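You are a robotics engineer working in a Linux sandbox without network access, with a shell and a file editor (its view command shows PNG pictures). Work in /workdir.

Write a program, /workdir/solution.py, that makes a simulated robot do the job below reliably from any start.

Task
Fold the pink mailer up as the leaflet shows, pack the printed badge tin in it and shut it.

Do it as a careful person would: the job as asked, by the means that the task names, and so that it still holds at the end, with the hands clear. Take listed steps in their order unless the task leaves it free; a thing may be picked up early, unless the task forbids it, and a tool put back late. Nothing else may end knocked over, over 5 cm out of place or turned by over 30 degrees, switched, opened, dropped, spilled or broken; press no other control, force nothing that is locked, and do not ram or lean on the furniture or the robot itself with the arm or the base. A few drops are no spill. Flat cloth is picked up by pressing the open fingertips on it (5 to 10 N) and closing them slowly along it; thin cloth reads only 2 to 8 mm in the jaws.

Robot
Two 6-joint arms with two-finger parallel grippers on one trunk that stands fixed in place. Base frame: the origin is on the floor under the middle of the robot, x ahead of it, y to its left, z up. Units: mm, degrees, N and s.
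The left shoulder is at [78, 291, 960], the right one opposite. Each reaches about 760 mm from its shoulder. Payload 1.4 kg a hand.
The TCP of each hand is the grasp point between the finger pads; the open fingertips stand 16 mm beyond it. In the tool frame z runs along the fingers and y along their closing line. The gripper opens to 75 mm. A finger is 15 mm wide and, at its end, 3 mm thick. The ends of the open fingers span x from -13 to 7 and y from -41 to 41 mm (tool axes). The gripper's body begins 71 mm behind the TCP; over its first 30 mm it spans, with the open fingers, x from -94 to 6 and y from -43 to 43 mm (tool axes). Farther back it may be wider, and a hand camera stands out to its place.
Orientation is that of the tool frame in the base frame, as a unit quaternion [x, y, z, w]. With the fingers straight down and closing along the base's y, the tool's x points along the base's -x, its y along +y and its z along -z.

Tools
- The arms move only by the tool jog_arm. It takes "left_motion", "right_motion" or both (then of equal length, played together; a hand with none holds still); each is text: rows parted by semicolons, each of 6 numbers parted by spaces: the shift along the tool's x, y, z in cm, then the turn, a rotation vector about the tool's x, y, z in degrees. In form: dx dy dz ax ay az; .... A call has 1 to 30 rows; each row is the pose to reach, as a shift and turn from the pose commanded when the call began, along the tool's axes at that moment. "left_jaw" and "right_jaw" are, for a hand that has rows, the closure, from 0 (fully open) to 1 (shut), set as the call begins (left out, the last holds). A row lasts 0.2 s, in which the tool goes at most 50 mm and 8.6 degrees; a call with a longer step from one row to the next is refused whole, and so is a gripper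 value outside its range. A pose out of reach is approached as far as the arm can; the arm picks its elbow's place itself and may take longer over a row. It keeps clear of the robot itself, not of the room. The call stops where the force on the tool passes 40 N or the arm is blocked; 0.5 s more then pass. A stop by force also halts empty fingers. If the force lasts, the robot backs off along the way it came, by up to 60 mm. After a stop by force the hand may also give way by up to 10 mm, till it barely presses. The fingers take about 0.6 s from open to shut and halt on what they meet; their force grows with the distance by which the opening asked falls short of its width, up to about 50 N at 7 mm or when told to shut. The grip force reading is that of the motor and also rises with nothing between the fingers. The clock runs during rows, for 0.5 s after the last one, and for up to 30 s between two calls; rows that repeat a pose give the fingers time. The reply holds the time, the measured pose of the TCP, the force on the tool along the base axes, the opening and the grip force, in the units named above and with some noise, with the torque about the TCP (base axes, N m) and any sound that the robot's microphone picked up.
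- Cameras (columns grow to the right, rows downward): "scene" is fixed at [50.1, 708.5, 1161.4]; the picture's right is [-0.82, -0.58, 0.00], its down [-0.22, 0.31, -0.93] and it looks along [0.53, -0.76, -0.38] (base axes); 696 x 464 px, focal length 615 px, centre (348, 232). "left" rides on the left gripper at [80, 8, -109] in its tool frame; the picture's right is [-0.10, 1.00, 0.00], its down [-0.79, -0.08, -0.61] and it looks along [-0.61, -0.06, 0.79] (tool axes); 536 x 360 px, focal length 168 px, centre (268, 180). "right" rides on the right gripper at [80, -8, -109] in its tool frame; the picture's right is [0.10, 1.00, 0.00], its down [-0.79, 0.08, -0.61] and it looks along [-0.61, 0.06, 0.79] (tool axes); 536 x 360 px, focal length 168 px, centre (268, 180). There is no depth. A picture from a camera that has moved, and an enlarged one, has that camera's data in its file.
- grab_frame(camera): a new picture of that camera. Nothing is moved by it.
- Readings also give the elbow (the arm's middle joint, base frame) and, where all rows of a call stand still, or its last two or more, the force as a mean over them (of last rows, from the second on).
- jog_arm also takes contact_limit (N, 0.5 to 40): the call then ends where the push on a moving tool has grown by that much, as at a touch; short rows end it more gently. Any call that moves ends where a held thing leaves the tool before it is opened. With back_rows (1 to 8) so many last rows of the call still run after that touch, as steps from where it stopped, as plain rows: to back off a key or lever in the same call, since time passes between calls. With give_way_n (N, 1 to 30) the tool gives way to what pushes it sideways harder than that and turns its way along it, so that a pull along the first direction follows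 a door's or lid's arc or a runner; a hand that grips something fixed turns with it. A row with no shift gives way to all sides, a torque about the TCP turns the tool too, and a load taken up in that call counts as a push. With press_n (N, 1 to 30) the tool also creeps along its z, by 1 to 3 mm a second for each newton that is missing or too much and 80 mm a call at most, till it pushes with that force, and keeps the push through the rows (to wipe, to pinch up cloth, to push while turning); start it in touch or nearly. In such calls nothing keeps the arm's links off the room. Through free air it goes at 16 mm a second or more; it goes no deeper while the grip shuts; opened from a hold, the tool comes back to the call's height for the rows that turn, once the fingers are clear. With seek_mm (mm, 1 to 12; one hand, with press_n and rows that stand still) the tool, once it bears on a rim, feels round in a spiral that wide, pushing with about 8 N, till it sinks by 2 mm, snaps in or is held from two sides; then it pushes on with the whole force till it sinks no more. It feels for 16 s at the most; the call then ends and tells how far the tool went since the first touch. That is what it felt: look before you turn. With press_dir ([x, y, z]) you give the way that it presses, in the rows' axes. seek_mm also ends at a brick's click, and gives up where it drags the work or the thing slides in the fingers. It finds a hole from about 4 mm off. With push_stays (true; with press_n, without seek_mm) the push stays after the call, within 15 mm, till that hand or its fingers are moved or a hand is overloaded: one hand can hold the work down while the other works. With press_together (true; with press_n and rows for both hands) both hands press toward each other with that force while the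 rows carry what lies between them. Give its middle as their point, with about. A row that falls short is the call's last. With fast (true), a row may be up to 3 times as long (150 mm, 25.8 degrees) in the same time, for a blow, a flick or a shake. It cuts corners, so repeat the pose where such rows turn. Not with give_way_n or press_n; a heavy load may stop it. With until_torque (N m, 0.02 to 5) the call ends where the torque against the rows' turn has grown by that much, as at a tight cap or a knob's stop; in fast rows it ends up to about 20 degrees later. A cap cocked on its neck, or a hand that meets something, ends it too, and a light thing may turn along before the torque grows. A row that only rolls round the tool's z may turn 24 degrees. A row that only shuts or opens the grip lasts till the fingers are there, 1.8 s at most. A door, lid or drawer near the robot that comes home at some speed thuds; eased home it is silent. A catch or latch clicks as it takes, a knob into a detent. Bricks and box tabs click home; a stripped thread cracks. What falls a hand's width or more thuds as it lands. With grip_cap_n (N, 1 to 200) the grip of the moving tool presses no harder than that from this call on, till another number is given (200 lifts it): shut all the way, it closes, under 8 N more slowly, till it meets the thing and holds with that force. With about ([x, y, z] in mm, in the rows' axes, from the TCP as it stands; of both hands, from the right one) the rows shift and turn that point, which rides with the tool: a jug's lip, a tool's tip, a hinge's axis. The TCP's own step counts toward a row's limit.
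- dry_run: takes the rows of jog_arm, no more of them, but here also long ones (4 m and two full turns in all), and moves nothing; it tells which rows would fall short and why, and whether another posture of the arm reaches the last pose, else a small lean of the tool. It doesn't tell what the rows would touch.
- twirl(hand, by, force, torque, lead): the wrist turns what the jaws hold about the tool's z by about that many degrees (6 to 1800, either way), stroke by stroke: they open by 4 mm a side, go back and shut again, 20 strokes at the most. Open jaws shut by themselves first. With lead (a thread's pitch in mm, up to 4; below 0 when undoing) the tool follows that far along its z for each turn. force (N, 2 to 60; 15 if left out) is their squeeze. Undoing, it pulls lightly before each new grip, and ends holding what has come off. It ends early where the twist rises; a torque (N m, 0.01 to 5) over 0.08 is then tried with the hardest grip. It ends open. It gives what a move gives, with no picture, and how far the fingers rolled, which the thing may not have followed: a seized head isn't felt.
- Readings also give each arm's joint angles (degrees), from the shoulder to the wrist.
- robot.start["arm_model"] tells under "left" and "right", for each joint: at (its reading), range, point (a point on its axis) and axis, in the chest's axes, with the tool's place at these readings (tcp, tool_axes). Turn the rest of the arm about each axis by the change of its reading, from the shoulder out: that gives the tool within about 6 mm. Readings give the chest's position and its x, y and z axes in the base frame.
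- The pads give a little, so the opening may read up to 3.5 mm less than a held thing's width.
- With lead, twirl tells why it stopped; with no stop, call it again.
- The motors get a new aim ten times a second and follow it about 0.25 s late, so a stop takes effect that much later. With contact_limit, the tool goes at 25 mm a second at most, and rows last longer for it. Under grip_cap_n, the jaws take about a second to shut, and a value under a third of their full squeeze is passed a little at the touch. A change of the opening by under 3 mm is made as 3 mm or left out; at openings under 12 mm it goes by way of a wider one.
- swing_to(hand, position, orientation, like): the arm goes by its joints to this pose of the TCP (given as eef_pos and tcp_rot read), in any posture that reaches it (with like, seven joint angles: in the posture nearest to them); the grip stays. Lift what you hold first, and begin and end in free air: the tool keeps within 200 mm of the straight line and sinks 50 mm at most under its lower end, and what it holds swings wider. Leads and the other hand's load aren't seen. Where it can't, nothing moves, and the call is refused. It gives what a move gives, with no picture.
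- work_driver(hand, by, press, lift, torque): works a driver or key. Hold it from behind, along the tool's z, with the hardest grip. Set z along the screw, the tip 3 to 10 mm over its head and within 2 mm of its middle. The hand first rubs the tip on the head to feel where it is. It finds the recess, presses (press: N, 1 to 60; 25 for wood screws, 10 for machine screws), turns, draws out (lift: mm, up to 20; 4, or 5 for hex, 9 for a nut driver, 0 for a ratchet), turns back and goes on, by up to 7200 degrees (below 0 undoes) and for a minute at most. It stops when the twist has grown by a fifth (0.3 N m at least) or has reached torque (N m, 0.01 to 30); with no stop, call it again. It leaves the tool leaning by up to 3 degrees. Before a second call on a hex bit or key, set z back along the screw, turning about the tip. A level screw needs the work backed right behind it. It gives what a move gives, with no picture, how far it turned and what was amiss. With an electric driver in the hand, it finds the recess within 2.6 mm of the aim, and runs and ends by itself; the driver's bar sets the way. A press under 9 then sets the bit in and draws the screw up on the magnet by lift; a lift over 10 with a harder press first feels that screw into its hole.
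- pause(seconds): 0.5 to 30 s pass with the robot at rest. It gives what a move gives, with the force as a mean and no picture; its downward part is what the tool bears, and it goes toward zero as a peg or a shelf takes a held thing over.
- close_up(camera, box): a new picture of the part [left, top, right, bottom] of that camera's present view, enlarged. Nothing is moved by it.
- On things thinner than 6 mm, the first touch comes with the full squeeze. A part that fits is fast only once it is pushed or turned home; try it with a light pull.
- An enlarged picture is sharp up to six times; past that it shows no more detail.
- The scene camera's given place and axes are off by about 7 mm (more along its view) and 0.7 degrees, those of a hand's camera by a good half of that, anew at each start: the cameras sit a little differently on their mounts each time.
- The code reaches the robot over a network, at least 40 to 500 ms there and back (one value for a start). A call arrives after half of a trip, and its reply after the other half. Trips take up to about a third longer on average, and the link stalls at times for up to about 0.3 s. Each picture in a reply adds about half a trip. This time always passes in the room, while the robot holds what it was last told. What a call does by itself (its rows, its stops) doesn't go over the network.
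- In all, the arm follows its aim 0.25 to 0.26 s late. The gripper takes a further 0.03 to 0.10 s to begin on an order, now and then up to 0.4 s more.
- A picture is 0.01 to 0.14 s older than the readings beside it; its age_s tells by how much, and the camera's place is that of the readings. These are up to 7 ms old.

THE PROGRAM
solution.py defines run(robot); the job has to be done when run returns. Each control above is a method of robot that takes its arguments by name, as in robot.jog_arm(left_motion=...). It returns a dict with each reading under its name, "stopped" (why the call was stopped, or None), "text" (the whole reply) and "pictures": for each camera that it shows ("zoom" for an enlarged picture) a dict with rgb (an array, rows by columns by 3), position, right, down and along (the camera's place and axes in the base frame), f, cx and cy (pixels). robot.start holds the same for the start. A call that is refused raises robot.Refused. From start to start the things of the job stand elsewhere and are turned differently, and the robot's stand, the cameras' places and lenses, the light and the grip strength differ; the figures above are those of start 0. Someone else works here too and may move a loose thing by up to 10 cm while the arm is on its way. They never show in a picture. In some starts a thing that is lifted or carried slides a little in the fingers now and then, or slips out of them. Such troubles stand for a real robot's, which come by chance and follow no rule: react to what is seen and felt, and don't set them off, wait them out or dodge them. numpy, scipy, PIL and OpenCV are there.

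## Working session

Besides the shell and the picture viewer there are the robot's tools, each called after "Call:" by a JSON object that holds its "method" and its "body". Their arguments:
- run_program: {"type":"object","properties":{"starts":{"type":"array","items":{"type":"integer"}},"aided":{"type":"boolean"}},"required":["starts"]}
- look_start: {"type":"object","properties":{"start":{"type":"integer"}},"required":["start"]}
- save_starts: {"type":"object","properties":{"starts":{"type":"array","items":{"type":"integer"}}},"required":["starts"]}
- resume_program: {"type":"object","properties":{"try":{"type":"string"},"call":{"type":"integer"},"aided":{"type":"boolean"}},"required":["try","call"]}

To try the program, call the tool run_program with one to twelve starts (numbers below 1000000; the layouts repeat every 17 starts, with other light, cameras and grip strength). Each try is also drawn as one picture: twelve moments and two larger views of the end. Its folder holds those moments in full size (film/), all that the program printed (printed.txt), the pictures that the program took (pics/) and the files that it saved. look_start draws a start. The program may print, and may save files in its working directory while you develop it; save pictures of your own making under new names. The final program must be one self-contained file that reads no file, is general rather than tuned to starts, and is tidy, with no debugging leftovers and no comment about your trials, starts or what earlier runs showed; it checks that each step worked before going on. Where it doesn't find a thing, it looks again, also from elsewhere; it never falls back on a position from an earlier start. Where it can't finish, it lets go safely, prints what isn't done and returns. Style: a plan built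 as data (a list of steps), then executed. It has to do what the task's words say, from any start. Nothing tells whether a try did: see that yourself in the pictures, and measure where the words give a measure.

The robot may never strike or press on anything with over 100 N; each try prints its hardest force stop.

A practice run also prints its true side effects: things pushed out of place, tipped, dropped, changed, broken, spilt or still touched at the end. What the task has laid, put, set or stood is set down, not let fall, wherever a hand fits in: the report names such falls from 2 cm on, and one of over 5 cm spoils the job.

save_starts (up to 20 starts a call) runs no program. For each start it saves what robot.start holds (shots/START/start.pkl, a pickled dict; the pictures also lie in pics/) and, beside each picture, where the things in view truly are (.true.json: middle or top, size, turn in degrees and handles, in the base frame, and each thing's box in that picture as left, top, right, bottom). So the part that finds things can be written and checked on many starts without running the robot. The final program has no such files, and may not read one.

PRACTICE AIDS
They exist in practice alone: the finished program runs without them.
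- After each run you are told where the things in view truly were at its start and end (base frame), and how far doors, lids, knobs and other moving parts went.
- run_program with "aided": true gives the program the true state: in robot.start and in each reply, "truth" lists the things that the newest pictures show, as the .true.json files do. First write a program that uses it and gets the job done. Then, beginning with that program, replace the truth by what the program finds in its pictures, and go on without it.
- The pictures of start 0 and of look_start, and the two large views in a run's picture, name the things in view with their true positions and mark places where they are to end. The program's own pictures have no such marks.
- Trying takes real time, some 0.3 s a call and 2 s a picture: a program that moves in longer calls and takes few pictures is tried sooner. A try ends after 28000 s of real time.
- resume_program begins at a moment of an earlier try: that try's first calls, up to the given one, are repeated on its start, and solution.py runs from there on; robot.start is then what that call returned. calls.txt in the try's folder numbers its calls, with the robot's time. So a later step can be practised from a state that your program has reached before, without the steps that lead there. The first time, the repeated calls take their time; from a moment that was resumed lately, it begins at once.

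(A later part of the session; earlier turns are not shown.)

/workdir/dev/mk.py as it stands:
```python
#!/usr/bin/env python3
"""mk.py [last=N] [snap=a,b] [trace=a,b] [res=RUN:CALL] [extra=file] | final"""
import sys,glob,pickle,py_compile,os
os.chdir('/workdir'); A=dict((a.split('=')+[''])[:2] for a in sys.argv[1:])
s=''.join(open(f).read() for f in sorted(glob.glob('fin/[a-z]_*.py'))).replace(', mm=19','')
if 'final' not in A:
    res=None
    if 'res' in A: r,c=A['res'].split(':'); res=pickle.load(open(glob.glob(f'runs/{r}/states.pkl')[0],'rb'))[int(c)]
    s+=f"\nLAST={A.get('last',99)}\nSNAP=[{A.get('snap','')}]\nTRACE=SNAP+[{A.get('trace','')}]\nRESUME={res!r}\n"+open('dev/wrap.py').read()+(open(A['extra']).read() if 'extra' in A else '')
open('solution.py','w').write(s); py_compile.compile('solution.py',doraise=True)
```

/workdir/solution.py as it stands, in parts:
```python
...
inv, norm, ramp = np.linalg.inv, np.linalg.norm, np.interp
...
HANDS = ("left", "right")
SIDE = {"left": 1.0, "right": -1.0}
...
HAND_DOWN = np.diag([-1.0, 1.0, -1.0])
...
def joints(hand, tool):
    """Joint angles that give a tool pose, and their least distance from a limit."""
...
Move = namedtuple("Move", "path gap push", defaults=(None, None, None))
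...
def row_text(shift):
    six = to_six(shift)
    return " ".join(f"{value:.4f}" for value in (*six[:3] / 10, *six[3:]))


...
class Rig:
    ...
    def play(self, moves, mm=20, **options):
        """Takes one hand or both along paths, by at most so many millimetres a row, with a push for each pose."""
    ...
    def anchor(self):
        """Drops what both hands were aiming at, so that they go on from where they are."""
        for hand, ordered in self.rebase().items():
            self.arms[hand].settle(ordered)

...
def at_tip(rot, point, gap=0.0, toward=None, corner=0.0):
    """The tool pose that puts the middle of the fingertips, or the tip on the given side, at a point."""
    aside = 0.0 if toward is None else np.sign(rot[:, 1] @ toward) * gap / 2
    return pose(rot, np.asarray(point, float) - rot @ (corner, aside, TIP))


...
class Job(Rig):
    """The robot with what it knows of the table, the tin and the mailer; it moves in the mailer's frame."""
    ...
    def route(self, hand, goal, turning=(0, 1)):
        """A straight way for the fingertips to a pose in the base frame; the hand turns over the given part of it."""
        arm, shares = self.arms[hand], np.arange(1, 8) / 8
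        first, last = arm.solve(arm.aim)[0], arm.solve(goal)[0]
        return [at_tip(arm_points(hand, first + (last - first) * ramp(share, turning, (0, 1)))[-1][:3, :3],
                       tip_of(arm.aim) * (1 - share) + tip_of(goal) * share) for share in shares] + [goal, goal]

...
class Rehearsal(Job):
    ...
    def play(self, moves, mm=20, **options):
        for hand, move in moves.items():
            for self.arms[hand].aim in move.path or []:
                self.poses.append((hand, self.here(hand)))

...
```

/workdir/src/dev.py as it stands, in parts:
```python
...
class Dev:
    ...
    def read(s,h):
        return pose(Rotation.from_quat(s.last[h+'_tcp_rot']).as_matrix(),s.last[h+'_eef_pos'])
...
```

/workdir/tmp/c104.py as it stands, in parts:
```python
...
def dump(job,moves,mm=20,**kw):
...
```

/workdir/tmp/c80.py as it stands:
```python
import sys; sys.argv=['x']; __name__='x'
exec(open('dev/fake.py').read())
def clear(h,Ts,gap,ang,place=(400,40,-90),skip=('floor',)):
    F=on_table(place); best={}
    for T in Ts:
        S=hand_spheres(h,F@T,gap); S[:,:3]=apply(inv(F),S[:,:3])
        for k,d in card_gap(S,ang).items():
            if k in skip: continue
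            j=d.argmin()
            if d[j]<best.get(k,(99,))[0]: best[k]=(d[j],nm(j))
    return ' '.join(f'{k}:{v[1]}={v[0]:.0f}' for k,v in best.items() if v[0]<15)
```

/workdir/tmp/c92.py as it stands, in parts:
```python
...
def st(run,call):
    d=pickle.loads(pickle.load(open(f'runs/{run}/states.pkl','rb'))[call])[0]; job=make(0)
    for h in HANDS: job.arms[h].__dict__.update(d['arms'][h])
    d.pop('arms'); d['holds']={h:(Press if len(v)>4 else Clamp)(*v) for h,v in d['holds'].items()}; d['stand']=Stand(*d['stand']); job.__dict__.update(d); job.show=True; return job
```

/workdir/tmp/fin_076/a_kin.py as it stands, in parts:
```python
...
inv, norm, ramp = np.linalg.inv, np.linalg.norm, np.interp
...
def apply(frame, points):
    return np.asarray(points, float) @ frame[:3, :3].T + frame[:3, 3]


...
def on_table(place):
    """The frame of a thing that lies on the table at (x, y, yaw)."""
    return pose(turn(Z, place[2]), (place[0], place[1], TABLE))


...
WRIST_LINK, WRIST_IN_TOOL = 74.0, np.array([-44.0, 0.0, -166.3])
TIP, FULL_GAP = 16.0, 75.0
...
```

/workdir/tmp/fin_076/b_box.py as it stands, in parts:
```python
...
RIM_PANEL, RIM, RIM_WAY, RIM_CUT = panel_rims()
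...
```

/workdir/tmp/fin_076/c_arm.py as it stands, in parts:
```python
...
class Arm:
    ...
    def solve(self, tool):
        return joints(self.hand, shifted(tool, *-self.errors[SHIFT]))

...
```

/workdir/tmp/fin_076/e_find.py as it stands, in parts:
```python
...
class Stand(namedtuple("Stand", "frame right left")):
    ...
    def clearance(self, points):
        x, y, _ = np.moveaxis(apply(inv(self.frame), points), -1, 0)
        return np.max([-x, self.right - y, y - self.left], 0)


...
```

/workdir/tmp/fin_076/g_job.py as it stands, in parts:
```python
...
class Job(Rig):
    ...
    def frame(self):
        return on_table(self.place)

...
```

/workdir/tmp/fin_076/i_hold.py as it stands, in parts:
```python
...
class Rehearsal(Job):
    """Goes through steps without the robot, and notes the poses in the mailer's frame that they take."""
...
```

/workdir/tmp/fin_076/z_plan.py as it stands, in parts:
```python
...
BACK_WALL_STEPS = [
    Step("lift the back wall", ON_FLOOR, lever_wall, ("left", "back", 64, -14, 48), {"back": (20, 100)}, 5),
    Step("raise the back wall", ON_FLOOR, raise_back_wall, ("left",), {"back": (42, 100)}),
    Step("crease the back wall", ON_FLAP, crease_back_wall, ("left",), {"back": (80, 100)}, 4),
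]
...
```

View /workdir/runs/076_start106/film.png

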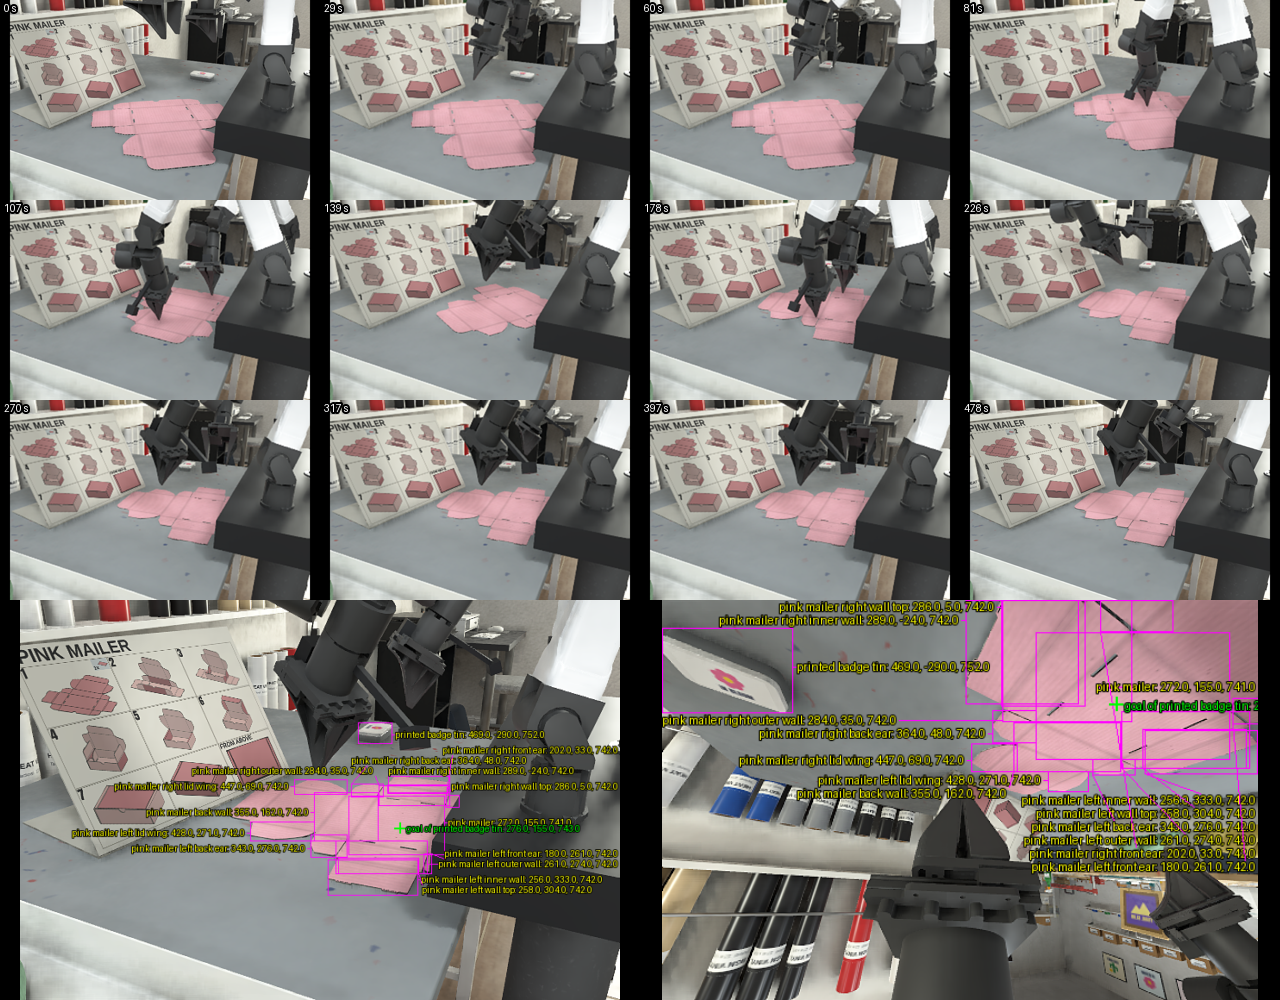

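Call:
{"method": "run_program", "body": {"starts": [106,1704,1721,1738,1755], "aided": true}}

```text
start 106: the program ran to its end; ended at 42 s after 22 calls; force stops 0; side effects: none; picture: runs/078_start106/film.png
truly, at the start (base frame, mm): pink mailer middle [369.0, 231.0, 741.0], turned 35.0 degrees; printed badge tin middle [361.0, -168.0, 752.0], turned 177.0 degrees; pink mailer inside top [366.0, 234.0, 743.0], turned 35.0 degrees; pink mailer left front ear middle [321.0, 98.0, 741.0], turned to -0.0 degrees (shut 90.0, open 0.0); pink mailer left inner wall middle [222.0, 128.0, 741.0], turned to 0.0 degrees (shut 90.0, open 0.0); pink mailer left wall top middle [246.0, 145.0, 741.0], turned to 0.0 degrees (shut 90.0, open 0.0); pink mailer back wall middle [321.0, 299.0, 741.0], turned to -0.0 degrees (shut 90.0, open 0.0); pink mailer left outer wall middle [270.0, 162.0, 741.0], turned to -0.0 degrees (shut 90.0, open 0.0); pink mailer lid middle [275.0, 366.0, 741.0], turned to -0.0 degrees (shut 90.0, open 0.0); pink mailer left back ear middle [228.0, 232.0, 741.0], turned to 0.0 degrees (shut 90.0, open 0.0); pink mailer right back ear middle [416.0, 363.0, 741.0], turned to 0.0 degrees (shut 90.0, open 0.0); pink mailer left lid wing middle [191.0, 309.0, 741.0], turned to 0.0 degrees (shut 90.0, open 0.0); pink mailer right lid wing middle [357.0, 424.0, 741.0], turned to 0.0 degrees (shut 90.0, open 0.0); pink mailer tuck flap middle [230.0, 429.0, 741.0], turned to -0.0 degrees (shut 90.0, open 0.0); pink mailer right outer wall middle [467.0, 299.0, 741.0], turned to -0.0 degrees (shut 90.0, open 0.0); pink mailer front wall middle [416.0, 163.0, 741.0], turned to 0.0 degrees (shut 90.0, open 0.0)
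truly, at the end (base frame, mm): pink mailer middle [369.0, 231.0, 741.0], turned 35.0 degrees; printed badge tin middle [361.0, -168.0, 752.0], turned 177.0 degrees; pink mailer inside top [366.0, 234.0, 743.0], turned 35.0 degrees; pink mailer back wall middle [321.0, 299.0, 741.0], turned to -0.0 degrees (shut 90.0, open 0.0); pink mailer right back ear middle [416.0, 363.0, 741.0], turned to 0.0 degrees (shut 90.0, open 0.0); pink mailer right outer wall middle [467.0, 299.0, 741.0], turned to -0.0 degrees (shut 90.0, open 0.0); pink mailer front wall middle [416.0, 163.0, 741.0], turned to 0.0 degrees (shut 90.0, open 0.0); pink mailer right wall top middle [492.0, 316.0, 741.0], turned to 0.0 degrees (shut 90.0, open 0.0); pink mailer lid middle [275.0, 366.0, 741.0], turned to -0.0 degrees (shut 90.0, open 0.0); pink mailer left back ear middle [228.0, 232.0, 741.0], turned to 0.0 degrees (shut 90.0, open 0.0); pink mailer right front ear middle [509.0, 229.0, 741.0], turned to -0.0 degrees (shut 90.0, open 0.0); pink mailer left outer wall middle [270.0, 162.0, 741.0], turned to -0.0 degrees (shut 90.0, open 0.0); pink mailer right lid wing middle [357.0, 424.0, 741.0], turned to 0.0 degrees (shut 90.0, open 0.0); pink mailer right inner wall middle [516.0, 333.0, 741.0], turned to 0.0 degrees (shut 90.0, open 0.0); pink mailer left wall top middle [246.0, 145.0, 741.0], turned to 0.0 degrees (shut 90.0, open 0.0); pink mailer left lid wing middle [191.0, 309.0, 741.0], turned to 0.0 degrees (shut 90.0, open 0.0)
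truly, parts that move: pink mailer left front ear turns from 90 (shut) to 0 (open) degrees: -0 at the start, -0 to -0 on the way, -0 at the end; pink mailer left inner wall turns from 90 (shut) to 0 (open) degrees: 0 at the start, 0 to 0 on the way, 0 at the end; pink mailer left wall top turns from 90 (shut) to 0 (open) degrees: 0 at the start, 0 to 0 on the way, 0 at the end; pink mailer back wall turns from 90 (shut) to 0 (open) degrees: -0 at the start, -0 to -0 on the way, -0 at the end; pink mailer left outer wall turns from 90 (shut) to 0 (open) degrees: -0 at the start, -0 to -0 on the way, -0 at the end; pink mailer lid turns from 90 (shut) to 0 (open) degrees: -0 at the start, -0 to -0 on the way, -0 at the end; pink mailer left back ear turns from 90 (shut) to 0 (open) degrees: 0 at the start, 0 to 0 on the way, 0 at the end; pink mailer right back ear turns from 90 (shut) to 0 (open) degrees: 0 at the start, 0 to 0 on the way, 0 at the end

start 1704: the program ran to its end; ended at 39 s after 22 calls; force stops 0; side effects: none; picture: runs/078_start1704/film.png
truly, at the start (base frame, mm): pink mailer middle [369.0, 231.0, 741.0], turned 35.0 degrees; printed badge tin middle [361.0, -168.0, 752.0], turned 177.0 degrees; pink mailer inside top [366.0, 234.0, 743.0], turned 35.0 degrees; pink mailer left front ear middle [321.0, 98.0, 741.0], turned to -0.0 degrees (shut 90.0, open 0.0); pink mailer left inner wall middle [222.0, 128.0, 741.0], turned to 0.0 degrees (shut 90.0, open 0.0); pink mailer left wall top middle [246.0, 145.0, 741.0], turned to 0.0 degrees (shut 90.0, open 0.0); pink mailer back wall middle [321.0, 299.0, 741.0], turned to -0.0 degrees (shut 90.0, open 0.0); pink mailer left outer wall middle [270.0, 162.0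, 741.0], turned to -0.0 degrees (shut 90.0, open 0.0); pink mailer left back ear middle [228.0, 232.0, 741.0], turned to 0.0 degrees (shut 90.0, open 0.0); pink mailer lid middle [275.0, 366.0, 741.0], turned to -0.0 degrees (shut 90.0, open 0.0); pink mailer left lid wing middle [191.0, 309.0, 741.0], turned to 0.0 degrees (shut 90.0, open 0.0); pink mailer tuck flap middle [230.0, 429.0, 741.0], turned to -0.0 degrees (shut 90.0, open 0.0); pink mailer front wall middle [416.0, 163.0, 741.0], turned to 0.0 degrees (shut 90.0, open 0.0); pink mailer right lid wing middle [357.0, 424.0, 741.0], turned to 0.0 degrees (shut 90.0, open 0.0); pink mailer right back ear middle [416.0, 363.0, 741.0], turned to 0.0 degrees (shut 90.0, open 0.0); pink mailer right outer wall middle [467.0, 299.0, 741.0], turned to -0.0 degrees (shut 90.0, open 0.0)
truly, at the end (base frame, mm): pink mailer middle [369.0, 231.0, 741.0], turned 35.0 degrees; printed badge tin middle [361.0, -168.0, 752.0], turned 177.0 degrees; pink mailer inside top [366.0, 234.0, 743.0], turned 35.0 degrees; pink mailer back wall middle [321.0, 299.0, 741.0], turned to -0.0 degrees (shut 90.0, open 0.0); pink mailer right back ear middle [416.0, 363.0, 741.0], turned to 0.0 degrees (shut 90.0, open 0.0); pink mailer right outer wall middle [467.0, 299.0, 741.0], turned to -0.0 degrees (shut 90.0, open 0.0); pink mailer front wall middle [416.0, 163.0, 741.0], turned to 0.0 degrees (shut 90.0, open 0.0); pink mailer lid middle [275.0, 366.0, 741.0], turned to -0.0 degrees (shut 90.0, open 0.0); pink mailer right wall top middle [492.0, 316.0, 741.0], turned to 0.0 degrees (shut 90.0, open 0.0); pink mailer left back ear middle [228.0, 232.0, 741.0], turned to 0.0 degrees (shut 90.0, open 0.0); pink mailer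 left outer wall middle [270.0, 162.0, 741.0], turned to -0.0 degrees (shut 90.0, open 0.0); pink mailer right front ear middle [509.0, 229.0, 741.0], turned to -0.0 degrees (shut 90.0, open 0.0); pink mailer right lid wing middle [357.0, 424.0, 741.0], turned to 0.0 degrees (shut 90.0, open 0.0); pink mailer right inner wall middle [516.0, 333.0, 741.0], turned to 0.0 degrees (shut 90.0, open 0.0); pink mailer left wall top middle [246.0, 145.0, 741.0], turned to 0.0 degrees (shut 90.0, open 0.0); pink mailer left lid wing middle [191.0, 309.0, 741.0], turned to 0.0 degrees (shut 90.0, open 0.0)
truly, parts that move: pink mailer left front ear turns from 90 (shut) to 0 (open) degrees: -0 at the start, -0 to -0 on the way, -0 at the end; pink mailer left inner wall turns from 90 (shut) to 0 (open) degrees: 0 at the start, 0 to 0 on the way, 0 at the end; pink mailer left wall top turns from 90 (shut) to 0 (open) degrees: 0 at the start, 0 to 0 on the way, 0 at the end; pink mailer back wall turns from 90 (shut) to 0 (open) degrees: -0 at the start, -0 to -0 on the way, -0 at the end; pink mailer left outer wall turns from 90 (shut) to 0 (open) degrees: -0 at the start, -0 to -0 on the way, -0 at the end; pink mailer left back ear turns from 90 (shut) to 0 (open) degrees: 0 at the start, 0 to 0 on the way, 0 at the end; pink mailer lid turns from 90 (shut) to 0 (open) degrees: -0 at the start, -0 to -0 on the way, -0 at the end; pink mailer left lid wing turns from 90 (shut) to 0 (open) degrees: 0 at the start, 0 to 0 on the way, 0 at the end

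start 1721: the program ran to its end; ended at 38 s after 22 calls; force stops 0; side effects: none; picture: runs/078_start1721/film.png
truly, at the start (base frame, mm): pink mailer middle [369.0, 231.0, 741.0], turned 35.0 degrees; printed badge tin middle [361.0, -168.0, 752.0], turned 177.0 degrees; pink mailer inside top [366.0, 234.0, 743.0], turned 35.0 degrees; pink mailer back wall middle [321.0, 299.0, 741.0], turned to -0.0 degrees (shut 90.0, open 0.0); pink mailer right back ear middle [416.0, 363.0, 741.0], turned to 0.0 degrees (shut 90.0, open 0.0); pink mailer lid middle [275.0, 366.0, 741.0], turned to -0.0 degrees (shut 90.0, open 0.0); pink mailer right lid wing middle [357.0, 424.0, 741.0], turned to 0.0 degrees (shut 90.0, open 0.0); pink mailer right outer wall middle [467.0, 299.0, 741.0], turned to -0.0 degrees (shut 90.0, open 0.0); pink mailer left front ear middle [321.0, 98.0, 741.0], turned to -0.0 degrees (shut 90.0, open 0.0); pink mailer right wall top middle [492.0, 316.0, 741.0], turned to 0.0 degrees (shut 90.0, open 0.0); pink mailer left inner wall middle [222.0, 128.0, 741.0], turned to 0.0 degrees (shut 90.0, open 0.0); pink mailer tuck flap middle [230.0, 429.0, 741.0], turned to -0.0 degrees (shut 90.0, open 0.0); pink mailer left back ear middle [228.0, 232.0, 741.0], turned to 0.0 degrees (shut 90.0, open 0.0); pink mailer right inner wall middle [516.0, 333.0, 741.0], turned to 0.0 degrees (shut 90.0, open 0.0); pink mailer left lid wing middle [191.0, 309.0, 741.0], turned to 0.0 degrees (shut 90.0, open 0.0); pink mailer left wall top middle [246.0, 145.0, 741.0], turned to 0.0 degrees (shut 90.0, open 0.0)
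truly, at the end (base frame, mm): pink mailer middle [369.0, 231.0, 741.0], turned 35.0 degrees; printed badge tin middle [361.0, -168.0, 752.0], turned 177.0 degrees; pink mailer inside top [366.0, 234.0, 743.0], turned 35.0 degrees; pink mailer back wall middle [321.0, 299.0, 741.0], turned to -0.0 degrees (shut 90.0, open 0.0); pink mailer right back ear middle [416.0, 363.0, 741.0], turned to 0.0 degrees (shut 90.0, open 0.0); pink mailer right outer wall middle [467.0, 299.0, 741.0], turned to -0.0 degrees (shut 90.0, open 0.0); pink mailer front wall middle [416.0, 163.0, 741.0], turned to 0.0 degrees (shut 90.0, open 0.0); pink mailer right wall top middle [492.0, 316.0, 741.0], turned to 0.0 degrees (shut 90.0, open 0.0); pink mailer lid middle [275.0, 366.0, 741.0], turned to -0.0 degrees (shut 90.0, open 0.0); pink mailer left back ear middle [228.0, 232.0, 741.0], turned to 0.0 degrees (shut 90.0, open 0.0); pink mailer right front ear middle [509.0, 229.0, 741.0], turned to -0.0 degrees (shut 90.0, open 0.0); pink mailer left outer wall middle [270.0, 162.0, 741.0], turned to -0.0 degrees (shut 90.0, open 0.0); pink mailer right lid wing middle [357.0, 424.0, 741.0], turned to 0.0 degrees (shut 90.0, open 0.0); pink mailer right inner wall middle [516.0, 333.0, 741.0], turned to 0.0 degrees (shut 90.0, open 0.0); pink mailer left wall top middle [246.0, 145.0, 741.0], turned to 0.0 degrees (shut 90.0, open 0.0); pink mailer left lid wing middle [191.0, 309.0, 741.0], turned to 0.0 degrees (shut 90.0, open 0.0)
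truly, parts that move: pink mailer back wall turns from 90 (shut) to 0 (open) degrees: -0 at the start, -0 to -0 on the way, -0 at the end; pink mailer right back ear turns from 90 (shut) to 0 (open) degrees: 0 at the start, 0 to 0 on the way, 0 at the end; pink mailer lid turns from 90 (shut) to 0 (open) degrees: -0 at the start, -0 to -0 on the way, -0 at the end; pink mailer right lid wing turns from 90 (shut) to 0 (open) degrees: 0 at the start, 0 to 0 on the way, 0 at the end; pink mailer right outer wall turns from 90 (shut) to 0 (open) degrees: -0 at the start, -0 to -0 on the way, -0 at the end; pink mailer left front ear turns from 90 (shut) to 0 (open) degrees: -0 at the start, -0 to -0 on the way, -0 at the end; pink mailer right wall top turns from 90 (shut) to 0 (open) degrees: 0 at the start, 0 to 0 on the way, 0 at the end; pink mailer left inner wall turns from 90 (shut) to 0 (open) degrees: 0 at the start, 0 to 0 on the way, 0 at the end

start 1738: the program ran to its end; ended at 40 s after 22 calls; force stops 0; side effects: none; picture: runs/078_start1738/film.png
truly, at the start (base frame, mm): pink mailer middle [369.0, 231.0, 741.0], turned 35.0 degrees; printed badge tin middle [361.0, -168.0, 752.0], turned 177.0 degrees; pink mailer inside top [366.0, 234.0, 743.0], turned 35.0 degrees; pink mailer back wall middle [321.0, 299.0, 741.0], turned to -0.0 degrees (shut 90.0, open 0.0); pink mailer lid middle [275.0, 366.0, 741.0], turned to -0.0 degrees (shut 90.0, open 0.0); pink mailer right lid wing middle [357.0, 424.0, 741.0], turned to 0.0 degrees (shut 90.0, open 0.0); pink mailer right back ear middle [416.0, 363.0, 741.0], turned to 0.0 degrees (shut 90.0, open 0.0); pink mailer left front ear middle [321.0, 98.0, 741.0],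 turned to -0.0 degrees (shut 90.0, open 0.0); pink mailer tuck flap middle [230.0, 429.0, 741.0], turned to -0.0 degrees (shut 90.0, open 0.0); pink mailer left inner wall middle [222.0, 128.0, 741.0], turned to 0.0 degrees (shut 90.0, open 0.0); pink mailer left lid wing middle [191.0, 309.0, 741.0], turned to 0.0 degrees (shut 90.0, open 0.0); pink mailer left wall top middle [246.0, 145.0, 741.0], turned to 0.0 degrees (shut 90.0, open 0.0); pink mailer left back ear middle [228.0, 232.0, 741.0], turned to 0.0 degrees (shut 90.0, open 0.0); pink mailer right outer wall middle [467.0, 299.0, 741.0], turned to -0.0 degrees (shut 90.0, open 0.0); pink mailer left outer wall middle [270.0, 162.0, 741.0], turned to -0.0 degrees (shut 90.0, open 0.0); pink mailer right wall top middle [492.0, 316.0, 741.0], turned to 0.0 degrees (shut 90.0, open 0.0)
truly, at the end (base frame, mm): pink mailer middle [369.0, 231.0, 741.0], turned 35.0 degrees; printed badge tin middle [361.0, -168.0, 752.0], turned 177.0 degrees; pink mailer inside top [366.0, 234.0, 743.0], turned 35.0 degrees; pink mailer back wall middle [321.0, 299.0, 741.0], turned to -0.0 degrees (shut 90.0, open 0.0); pink mailer right outer wall middle [467.0, 299.0, 741.0], turned to -0.0 degrees (shut 90.0, open 0.0); pink mailer right back ear middle [416.0, 363.0, 741.0], turned to 0.0 degrees (shut 90.0, open 0.0); pink mailer front wall middle [416.0, 163.0, 741.0], turned to 0.0 degrees (shut 90.0, open 0.0); pink mailer right wall top middle [492.0, 316.0, 741.0], turned to 0.0 degrees (shut 90.0, open 0.0); pink mailer lid middle [275.0, 366.0, 741.0], turned to -0.0 degrees (shut 90.0, open 0.0); pink mailer left back ear middle [228.0, 232.0, 741.0], turned to 0.0 degrees (shut 90.0, open 0.0); pink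 mailer right front ear middle [509.0, 229.0, 741.0], turned to -0.0 degrees (shut 90.0, open 0.0); pink mailer left outer wall middle [270.0, 162.0, 741.0], turned to -0.0 degrees (shut 90.0, open 0.0); pink mailer right lid wing middle [357.0, 424.0, 741.0], turned to 0.0 degrees (shut 90.0, open 0.0); pink mailer right inner wall middle [516.0, 333.0, 741.0], turned to 0.0 degrees (shut 90.0, open 0.0); pink mailer left wall top middle [246.0, 145.0, 741.0], turned to 0.0 degrees (shut 90.0, open 0.0); pink mailer left front ear middle [321.0, 98.0, 741.0], turned to -0.0 degrees (shut 90.0, open 0.0)
truly, parts that move: pink mailer back wall turns from 90 (shut) to 0 (open) degrees: -0 at the start, -0 to -0 on the way, -0 at the end; pink mailer lid turns from 90 (shut) to 0 (open) degrees: -0 at the start, -0 to -0 on the way, -0 at the end; pink mailer right lid wing turns from 90 (shut) to 0 (open) degrees: 0 at the start, 0 to 0 on the way, 0 at the end; pink mailer right back ear turns from 90 (shut) to 0 (open) degrees: 0 at the start, 0 to 0 on the way, 0 at the end; pink mailer left front ear turns from 90 (shut) to 0 (open) degrees: -0 at the start, -0 to -0 on the way, -0 at the end; pink mailer tuck flap turns from 90 (shut) to 0 (open) degrees: -0 at the start, -0 to -0 on the way, -0 at the end; pink mailer left inner wall turns from 90 (shut) to 0 (open) degrees: 0 at the start, 0 to 0 on the way, 0 at the end; pink mailer left lid wing turns from 90 (shut) to 0 (open) degrees: 0 at the start, 0 to 0 on the way, 0 at the end

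start 1755: the program ran to its end; ended at 38 s after 22 calls; force stops 0; side effects: none; picture: runs/078_start1755/film.png
truly, at the start (base frame, mm): pink mailer middle [369.0, 231.0, 741.0], turned 35.0 degrees; printed badge tin middle [361.0, -168.0, 752.0], turned 177.0 degrees; pink mailer inside top [366.0, 234.0, 743.0], turned 35.0 degrees; pink mailer left front ear middle [321.0, 98.0, 741.0], turned to -0.0 degrees (shut 90.0, open 0.0); pink mailer left inner wall middle [222.0, 128.0, 741.0], turned to 0.0 degrees (shut 90.0, open 0.0); pink mailer left wall top middle [246.0, 145.0, 741.0], turned to 0.0 degrees (shut 90.0, open 0.0); pink mailer left outer wall middle [270.0, 162.0, 741.0], turned to -0.0 degrees (shut 90.0, open 0.0); pink mailer back wall middle [321.0, 299.0, 741.0], turned to -0.0 degrees (shut 90.0, open 0.0); pink mailer left back ear middle [228.0, 232.0, 741.0], turned to 0.0 degrees (shut 90.0, open 0.0); pink mailer lid middle [275.0, 366.0, 741.0], turned to -0.0 degrees (shut 90.0, open 0.0); pink mailer left lid wing middle [191.0, 309.0, 741.0], turned to 0.0 degrees (shut 90.0, open 0.0); pink mailer front wall middle [416.0, 163.0, 741.0], turned to 0.0 degrees (shut 90.0, open 0.0); pink mailer right back ear middle [416.0, 363.0, 741.0], turned to 0.0 degrees (shut 90.0, open 0.0); pink mailer right outer wall middle [467.0, 299.0, 741.0], turned to -0.0 degrees (shut 90.0, open 0.0); pink mailer right lid wing middle [357.0, 424.0, 741.0], turned to 0.0 degrees (shut 90.0, open 0.0); pink mailer tuck flap middle [230.0, 429.0, 741.0], turned to -0.0 degrees (shut 90.0, open 0.0)
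truly, at the end (base frame, mm): pink mailer middle [369.0, 231.0, 741.0], turned 35.0 degrees; printed badge tin middle [361.0, -168.0, 752.0], turned 177.0 degrees; pink mailer inside top [366.0, 234.0, 743.0], turned 35.0 degrees; pink mailer back wall middle [321.0, 299.0, 741.0], turned to -0.0 degrees (shut 90.0, open 0.0); pink mailer right back ear middle [416.0, 363.0, 741.0], turned to 0.0 degrees (shut 90.0, open 0.0); pink mailer right outer wall middle [467.0, 299.0, 741.0], turned to -0.0 degrees (shut 90.0, open 0.0); pink mailer front wall middle [416.0, 163.0, 741.0], turned to 0.0 degrees (shut 90.0, open 0.0); pink mailer right wall top middle [492.0, 316.0, 741.0], turned to 0.0 degrees (shut 90.0, open 0.0); pink mailer lid middle [275.0, 366.0, 741.0], turned to -0.0 degrees (shut 90.0, open 0.0); pink mailer left back ear middle [228.0, 232.0, 741.0], turned to 0.0 degrees (shut 90.0, open 0.0); pink mailer right front ear middle [509.0, 229.0, 741.0], turned to -0.0 degrees (shut 90.0, open 0.0); pink mailer left outer wall middle [270.0, 162.0, 741.0], turned to -0.0 degrees (shut 90.0, open 0.0); pink mailer right lid wing middle [357.0, 424.0, 741.0], turned to 0.0 degrees (shut 90.0, open 0.0); pink mailer right inner wall middle [516.0, 333.0, 741.0], turned to 0.0 degrees (shut 90.0, open 0.0); pink mailer left wall top middle [246.0, 145.0, 741.0], turned to 0.0 degrees (shut 90.0, open 0.0); pink mailer left lid wing middle [191.0, 309.0, 741.0], turned to 0.0 degrees (shut 90.0, open 0.0)
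truly, parts that move: pink mailer left front ear turns from 90 (shut) to 0 (open) degrees: -0 at the start, -0 to -0 on the way, -0 at the end; pink mailer left inner wall turns from 90 (shut) to 0 (open) degrees: 0 at the start, 0 to 0 on the way, 0 at the end; pink mailer left wall top turns from 90 (shut) to 0 (open) degrees: 0 at the start, 0 to 0 on the way, 0 at the end; pink mailer left outer wall turns from 90 (shut) to 0 (open) degrees: -0 at the start, -0 to -0 on the way, -0 at the end; pink mailer back wall turns from 90 (shut) to 0 (open) degrees: -0 at the start, -0 to -0 on the way, -0 at the end; pink mailer left back ear turns from 90 (shut) to 0 (open) degrees: 0 at the start, 0 to 0 on the way, 0 at the end; pink mailer lid turns from 90 (shut) to 0 (open) degrees: -0 at the start, -0 to -0 on the way, -0 at the end; pink mailer left lid wing turns from 90 (shut) to 0 (open) degrees: 0 at the start, 0 to 0 on the way, 0 at the end
```

```bash
cd /workdir && cp tmp/final_076.py solution.py && grep -h edges runs/078_start*/log.txt runs/065_start21/log.txt runs/066_start38/log.txt runs/074_start89/log.txt; cat tmp/c92.py | head -30; cat fin/a_kin.py | sed -n 1,200p
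```

```text
[21] edges [ 135. -423.  519.] site [265. 140. -87.]
[21] edges [ 135. -418.  510.] site [ 285 -120  -87]
[21] edges [ 136. -417.  509.] site [ 285 -120  -87]
[21] edges [ 137. -414.  521.] site [ 285 -120  -87]
[21] edges [ 137. -408.  506.] site [ 285 -120  -87]
[21] edges [ 138. -415.  511.] site [ 285 -120  -87]
[21] edges [ 137. -420.  509.] site [ 285 -120  -87]
[21] edges [ 135. -416.  511.] site [ 285 -120  -87]
exec(open('tmp/c80.py').read())
def st(run,call):
    d=pickle.loads(pickle.load(open(f'runs/{run}/states.pkl','rb'))[call])[0]; job=make(0)
    for h in HANDS: job.arms[h].__dict__.update(d['arms'][h])
    d.pop('arms'); d['holds']={h:(Press if len(v)>4 else Clamp)(*v) for h,v in d['holds'].items()}; d['stand']=Stand(*d['stand']); job.__dict__.update(d); job.show=True; return job
"""Folds the pink mailer up from its flat blank, packs the badge tin in it and shuts it."""
import contextlib
import itertools
import math
import re
from collections import namedtuple

import cv2
import numpy as np
from scipy.optimize import least_squares, minimize
from scipy.spatial.transform import Rotation

# ---------------------------------------------------------------- poses (mm, degrees)

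X, Y, Z = np.eye(3)
inv, norm, ramp = np.linalg.inv, np.linalg.norm, np.interp
TABLE = 740.0


def sin(degrees):
    return math.sin(math.radians(degrees))


def cos(degrees):
    return math.cos(math.radians(degrees))


def unit(v):
    return np.asarray(v, float) / np.maximum(norm(v, axis=-1, keepdims=True), 1e-9)


def turn(axis, degrees):
    return cv2.Rodrigues(np.multiply(axis, math.radians(degrees)))[0]


def pose(rot=np.eye(3), at=(0, 0, 0)):
    out = np.eye(4)
    out[:3, :3], out[:3, 3] = rot, at
    return out


def apply(frame, points):
    return np.asarray(points, float) @ frame[:3, :3].T + frame[:3, 3]


def from_six(six):
    return pose(turn(six[3:], 1), six[:3])


def to_six(frame):
    return np.r_[frame[:3, 3], Rotation.from_matrix(frame[:3, :3]).as_rotvec(degrees=True)]


def on_table(place):
    """The frame of a thing that lies on the table at (x, y, yaw)."""
    return pose(turn(Z, place[2]), (place[0], place[1], TABLE))


def between(a, b, share):
    return a @ from_six(to_six(inv(a) @ b) * share)


def apart(a, b):
    """Distance and angle between two poses."""
    return norm(to_six(inv(a) @ b).reshape(2, 3), axis=1)


def shifted(frame, *by):
    return pose(at=by) @ frame


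def backed(tool, mm):
    return tool @ pose(at=(0, 0, -mm))


def steps(a, b, step):
    return np.linspace(a, b, int(abs(b - a) / step) + 2)


# ---------------------------------------------------------------- the arms' geometry

HANDS = ("left", "right")
SIDE = {"left": 1.0, "right": -1.0}
OTHER = {"left": "right", "right": "left"}
HAND_DOWN = np.diag([-1.0, 1.0, -1.0])
JOINT_RANGE = np.array([[-148, 173], [-88, 118], [2, 175], [-88, 88], [2, 178], [-118, 118]], float)
UPPER_ARM, FOREARM, FOREARM_RISE = 264.0, math.hypot(245, 60), math.atan2(60, 245)
WRIST_LINK, WRIST_IN_TOOL = 74.0, np.array([-44.0, 0.0, -166.3])
TIP, FULL_GAP = 16.0, 75.0


def tip_of(tool):
    return apply(tool, (0, 0, TIP))


def arm_points(hand, q):
    """Shoulder, elbow, the two wrist points and the tool pose at six joint angles."""
    s = SIDE[hand]
    rot = turn(Z, -s * q[0])
    shoulder = np.array([60, 300 * s, 960]) + 20 * rot[:, 0]
    rot = rot @ turn(Y, q[1])
    elbow = shoulder + UPPER_ARM * rot[:, 2]
    rot = rot @ turn(Y, q[2] - 90)
    wrist = elbow + rot @ [245, 0, 60]
    rot = rot @ turn(Y, q[3] - 90)
    hub = wrist - WRIST_LINK * rot[:, 2]
    rot = rot @ turn(X, s * (q[4] - 90)) @ turn(Z, s * q[5]) @ HAND_DOWN
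    return shoulder, elbow, wrist, hub, pose(rot, hub - rot @ WRIST_IN_TOOL)


def joints(hand, tool):
    """Joint angles that give a tool pose, and their least distance from a limit."""
    s = SIDE[hand]
    hub = apply(tool, WRIST_IN_TOOL) - [60, 300 * s, 960]
    azimuth = math.degrees(math.atan2(hub[1], hub[0]))
    m = turn(Z, -azimuth) @ tool[:3, :3] @ HAND_DOWN
    pitch, lean, roll = math.atan2(m[0, 2], m[2, 2]), -math.asin(np.clip(m[1, 2], -1, 1)), math.atan2(m[1, 0], m[1, 1])
    out = math.hypot(hub[0], hub[1]) - 20 + WRIST_LINK * math.sin(pitch)
    up = hub[2] + WRIST_LINK * math.cos(pitch)
    lacking = math.hypot(out, up) - (UPPER_ARM + FOREARM - 2)
    bend = math.acos(np.clip((out ** 2 + up ** 2 - UPPER_ARM ** 2 - FOREARM ** 2) / (2 * UPPER_ARM * FOREARM), -1, 1))
    lift = math.atan2(out, up) - math.atan2(FOREARM * math.sin(bend), UPPER_ARM + FOREARM * math.cos(bend))
    elbow = bend + FOREARM_RISE
    q = np.degrees([0, lift, elbow, pitch - lift - elbow + math.pi, s * lean + math.pi / 2, s * roll])
    q[0] = -s * azimuth
    q[3] = (q[3] + 180) % 360 - 180
    return q, min((q - JOINT_RANGE[:, 0]).min(), (JOINT_RANGE[:, 1] - q).min(), -lacking / 2)


def jacobian(hand, q, in_tool=(0, 0, TIP)):
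    """How far a point of the tool moves for a radian of each joint; a row for each joint."""
    s = SIDE[hand]
    shoulder, elbow, wrist, hub, tool = arm_points(hand, q)
    across = turn(Z, -s * q[0])[:, 1]
    axes = np.array([-s * Z, across, across, across, s * np.cross(across, unit(wrist - hub)), -s * tool[:3, 2]])
    return np.cross(axes, apply(tool, in_tool) - np.array([(60, 300 * s, 960), shoulder, elbow, wrist, hub, hub]))


def finger_points(length, step=2.0):
    """Points on the last part of a shut finger, in the tool's frame."""
    depth = np.arange(0, length + 0.1, step)
    back, thick = ramp(depth, (0, 49, 78), (-6, -48, -94)), ramp(depth, (0, 27, 70), (1.8, 6.7, 22))
    return np.vstack([np.c_[6 + (back - 6) * along, thick * out, TIP - depth]
                      for along, out in ((0, 0), (0, 1), (0.25, 1), (0.5, 1), (0.75, 0.8), (1, 0.6), (1, 0))])


def arm_balls(hand, tool, gap):
    """Balls (x, y, z, radius) that roughly fill a hand and its arm."""
    balls = []
    for depth in (2, 7, 13, 20, 28, 38, 50, 62, 74):
        back, radius = ramp(depth, (0, 49, 78), (-4, -44, -84)), ramp(depth, (0, 27, 70), (4, 6, 15))
        balls += [(x, s * (gap / 2 + radius - 3), TIP - depth, radius)
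                  for x in steps(7 - radius, back, 14) for s in (-1, 1)]
    balls += [(x, y, -82, 15) for x in steps(-82, -6, 20) for y in steps(-36, 36, 16)]
    balls += [(-44, 0, z, 36) for z in (-115, -140, -166)]
    balls += [(x, 8 * SIDE[hand], -122, 9) for x in (0, 15, 30, 45, 60)] + [(88, 8 * SIDE[hand], -120, 22)]
    balls = np.array(balls, float)
    balls[:, :3] = apply(tool, balls[:, :3])
    q = joints(hand, tool)[0]
    _, elbow, wrist, hub, _ = arm_points(hand, q)
    motor = hub + 50 * np.cross(turn(Z, -SIDE[hand] * q[0])[:, 1], unit(wrist - hub))
    links = [np.linspace(a, b, n) for a, b, n in ((motor, hub, 3), (hub, wrist, 3), (wrist, elbow, 7))]
    return np.vstack([balls, np.insert(np.vstack(links), 3, 37, axis=1)])
```

```bash
cd /workdir && cat > tmp/c120.py <<'E'
exec(open('tmp/c92.py').read())
np.set_printoptions(precision=1,suppress=True,linewidth=200)
for r in ('078_start106','078_start1704','078_start1721','078_start1738','078_start1755'):
    job=st(r,22); S=job.stand
    print(r,'x %.0f yaw %.1f slope %.1f right %.0f left %.0f'%(S.frame[0,3],math.degrees(math.atan2(S.frame[1,0],S.frame[0,0])),math.degrees(math.asin(-S.frame[2,0])),S.right,S.left))
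    poses=Rehearsal(job,BACK_WALL_STEPS).poses[::2]
    for site in ((285,-120,-87),(285,-140,-87),(285,-160,-87),(305,-160,-87),(265,140,-87)):
        rows=[]
        for hand,tool in poses:
            T=on_table(site)@tool
            hub,camera,_,tip=points=apply(T,[WRIST_IN_TOOL,(88,0,-120),(-85,0,-80),(0,0,TIP)])
            rows.append((job.arms[hand].solve(T)[1],min(hub[0]-ramp(abs(hub[1]),(120,200),(245,195)),camera[0]-180,tip[0]-190)/2,S.clearance(points).min()/2-20))
        rows=np.array(rows)
        print('   ',site,'rim',S.clearance(apply(on_table(site),RIM)).min().round(),'joint/trunk/stand',rows.min(0),[poses[k][0][0]+str(k) for k in rows.argmin(0)],'cost',abs(np.array(site)-(345,40,-87))@(1/20,1/20,1/3))
E
python3 tmp/c120.py
```

```text
078_start106 x 519 yaw -10.8 slope 24.0 right 10 left 470
    (285, -120, -87) rim 28.0 joint/trunk/stand [ 6.6  0.9 -1.2] ['r53', 'l24', 'l31'] cost 11.0
    (285, -140, -87) rim 33.0 joint/trunk/stand [ 1.4  0.9 -2.9] ['r53', 'l24', 'l31'] cost 12.0
    (285, -160, -87) rim 42.0 joint/trunk/stand [-3.4  0.9 -4.6] ['r53', 'l24', 'l31'] cost 13.0
    (305, -160, -87) rim 38.0 joint/trunk/stand [ -1.5  10.9 -13.6] ['r53', 'l24', 'l31'] cost 12.0
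    (265, 140, -87) rim 3.0 joint/trunk/stand [-0.4 -2.5 30. ] ['l55', 'l24', 'l31'] cost 9.0
078_start1704 x 510 yaw -11.4 slope 29.8 right 10 left 478
    (285, -120, -87) rim 22.0 joint/trunk/stand [ 6.3  0.9 -2.8] ['r53', 'l24', 'l31'] cost 11.0
    (285, -140, -87) rim 27.0 joint/trunk/stand [ 1.1  0.9 -4.6] ['r53', 'l24', 'l31'] cost 12.0
    (285, -160, -87) rim 40.0 joint/trunk/stand [-3.7  0.9 -6.3] ['r53', 'l24', 'l31'] cost 13.0
    (305, -160, -87) rim 36.0 joint/trunk/stand [ -1.8  10.9 -14.8] ['r53', 'l24', 'l31'] cost 12.0
    (265, 140, -87) rim -4.0 joint/trunk/stand [-0.8 -2.5 28. ] ['l55', 'l24', 'l31'] cost 9.0
078_start1721 x 509 yaw -11.1 slope 30.8 right 10 left 478
    (285, -120, -87) rim 21.0 joint/trunk/stand [ 6.5  0.9 -3.3] ['r53', 'l24', 'l31'] cost 11.0
    (285, -140, -87) rim 26.0 joint/trunk/stand [ 1.3  0.9 -4.9] ['r53', 'l24', 'l31'] cost 12.0
    (285, -160, -87) rim 40.0 joint/trunk/stand [-3.5  0.9 -6.6] ['r53', 'l24', 'l31'] cost 13.0
    (305, -160, -87) rim 36.0 joint/trunk/stand [ -1.6  10.9 -15. ] ['r53', 'l24', 'l31'] cost 12.0
    (265, 140, -87) rim -6.0 joint/trunk/stand [-0.6 -2.5 26.7] ['l55', 'l24', 'l31'] cost 9.0
078_start1738 x 521 yaw -10.2 slope 26.8 right 10 left 470
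    (285, -120, -87) rim 28.0 joint/trunk/stand [6.3 0.9 0.1] ['r53', 'l24', 'l31'] cost 11.0
    (285, -140, -87) rim 33.0 joint/trunk/stand [ 1.2  0.9 -1.5] ['r53', 'l24', 'l31'] cost 12.0
    (285, -160, -87) rim 41.0 joint/trunk/stand [-3.6  0.9 -3.1] ['r53', 'l24', 'l31'] cost 13.0
    (305, -160, -87) rim 38.0 joint/trunk/stand [ -1.7  10.9 -11.9] ['r53', 'l24', 'l31'] cost 12.0
    (265, 140, -87) rim 3.0 joint/trunk/stand [-0.8 -2.5 29.4] ['l55', 'l24', 'l31'] cost 9.0
078_start1755 x 506 yaw -12.7 slope 30.0 right 18 left 478
    (285, -120, -87) rim 21.0 joint/trunk/stand [ 6.7  0.9 -4. ] ['r53', 'l24', 'l31'] cost 11.0
    (285, -140, -87) rim 28.0 joint/trunk/stand [ 1.5  0.9 -5.9] ['r53', 'l24', 'l31'] cost 12.0
    (285, -160, -87) rim 48.0 joint/trunk/stand [-3.3  0.9 -7.8] ['r53', 'l24', 'l31'] cost 13.0
    (305, -160, -87) rim 44.0 joint/trunk/stand [ -1.4  10.9 -16.2] ['r53', 'l24', 'l31'] cost 12.0
    (265, 140, -87) rim -6.0 joint/trunk/stand [-0.3 -2.5 29.3] ['l55', 'l24', 'l31'] cost 9.0
```

```bash
cd /workdir; ls runs | grep 075; d=$(ls -d runs/075* | head -1); ls $d; tail -45 $d/solution.py | cut -c1-260
```

```text
075_start92
calls.txt
film
film.png
pics
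printed.txt
solution.py
        poses = {}
        for hand, arm in self.arms.items():
            poses[hand] = arm.reading
            with contextlib.suppress(self.robot.Refused):
                self.take(self.robot.swing_to(hand=hand, position=arm.reading[:3, 3].tolist(), like=arm.angles,
                                              orientation=Rotation.from_matrix(arm.reading[:3, :3]).as_quat().tolist()))
        return poses

    def resumed(self, rows):
        """Leads both hands gently from where a stop has left them back to their work, and on through these rows."""
        start, ends = self.rebase(), {hand: arm.ordered for hand, arm in self.arms.items()}
        rows = [{**ends, **row} for row in rows]
        return [{hand: between(start[hand], rows[0][hand], k / 6) for hand in HANDS} for k in range(6)] + rows

    def anchor(self):
        """Drops what both hands were aiming at, so that they go on from where they are."""
        for hand, ordered in self.rebase().items():
            self.arms[hand].settle(ordered)

    def shoot(self, hand):
        arm, picture = self.arms[hand], self.robot.grab_frame(camera=hand)["pictures"][hand]
        return Shot(hand, arm.q, arm.way, inv(arm.reading) @ camera_of(picture), picture)

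    def balls(self):
        return np.vstack([arm_balls(hand, arm.tool, arm.gap) for hand, arm in self.arms.items()])

    def view(self, shot):
        return View(shot.picture, true_camera(shot, self.arms[shot.hand].errors), self.balls())

    def scene_view(self):
        picture = self.robot.grab_frame(camera="scene")["pictures"]["scene"]
        return View(picture, camera_of(picture), self.balls())



P=[('5 lever_wall+14 89 m=-5', {'left': [[-0.6233960756178585, 0.5023431733250879, 0.5991900108629432, 311.7508177292515], [0.10195418129030503, 0.8119999310102232, -0.5746837886671385, 16.582668442311657], [-0.7752307255402593, -0.2971656915814365, -0.5574135

def run(robot):
    rig=Rig(robot)
    for name,Ts,h,d in P:
        offs=list(range(-60,61,5)); d=np.array(d)
        m={k+'_motion':';'.join(row_text(inv(rig.arms[k].reading)@shifted(np.array(T),*(d*o*(k==h)))) for o in offs) for k,T in Ts.items()}
        try: t=robot.dry_run(**m)['text']
        except robot.Refused as e: t='REFUSED %s'%e
        f=re.search(r'rows? (\d+)',t); print(name,'first short at offset',f and offs[int(f[1])-1],'|',t[:60],'...',(re.findall(r'would meet [^;]*',t) or [''])[0])
```

```bash
cd /workdir && cat > tmp/probe2.py <<'E'

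import pickle
def run(robot):
    job=Job(robot); rng=np.random.default_rng(1); out=[]
    poses=Rehearsal(job,BACK_WALL_STEPS).poses
    R=[p for p in poses if p[0]=='right']; L=[p for p in poses if p[0]=='left']
    job.anchor(); job.play({h:Move(job.route(h,at_tip(HAND_DOWN,(280,SIDE[h]*560,1000)))) for h in HANDS},40); job.anchor()
    for n in range(420):
        h,T=(R[rng.integers(len(R))] if n%2 else L[rng.integers(len(L))])
        y,yaw=rng.uniform(-160,320),rng.uniform(-99,-63)
        xs=[x for x in range(360,210,-5) if joints(h,on_table((x,y,yaw))@T)[1]>1]
        if len(xs)<3: continue
        try: t=robot.dry_run(**{h+'_motion':';'.join(row_text(inv(job.arms[h].ordered)@on_table((x,y,yaw))@T) for x in xs)})['text']
        except robot.Refused as e: t='REFUSED %s'%e
        out.append((h,T,y,yaw,xs,t))
    pickle.dump(out,open('probe.pkl','wb')); print(len(out))
E
python3 dev/mk.py final && cat tmp/probe2.py >> solution.py
```

```text
(no output)
```

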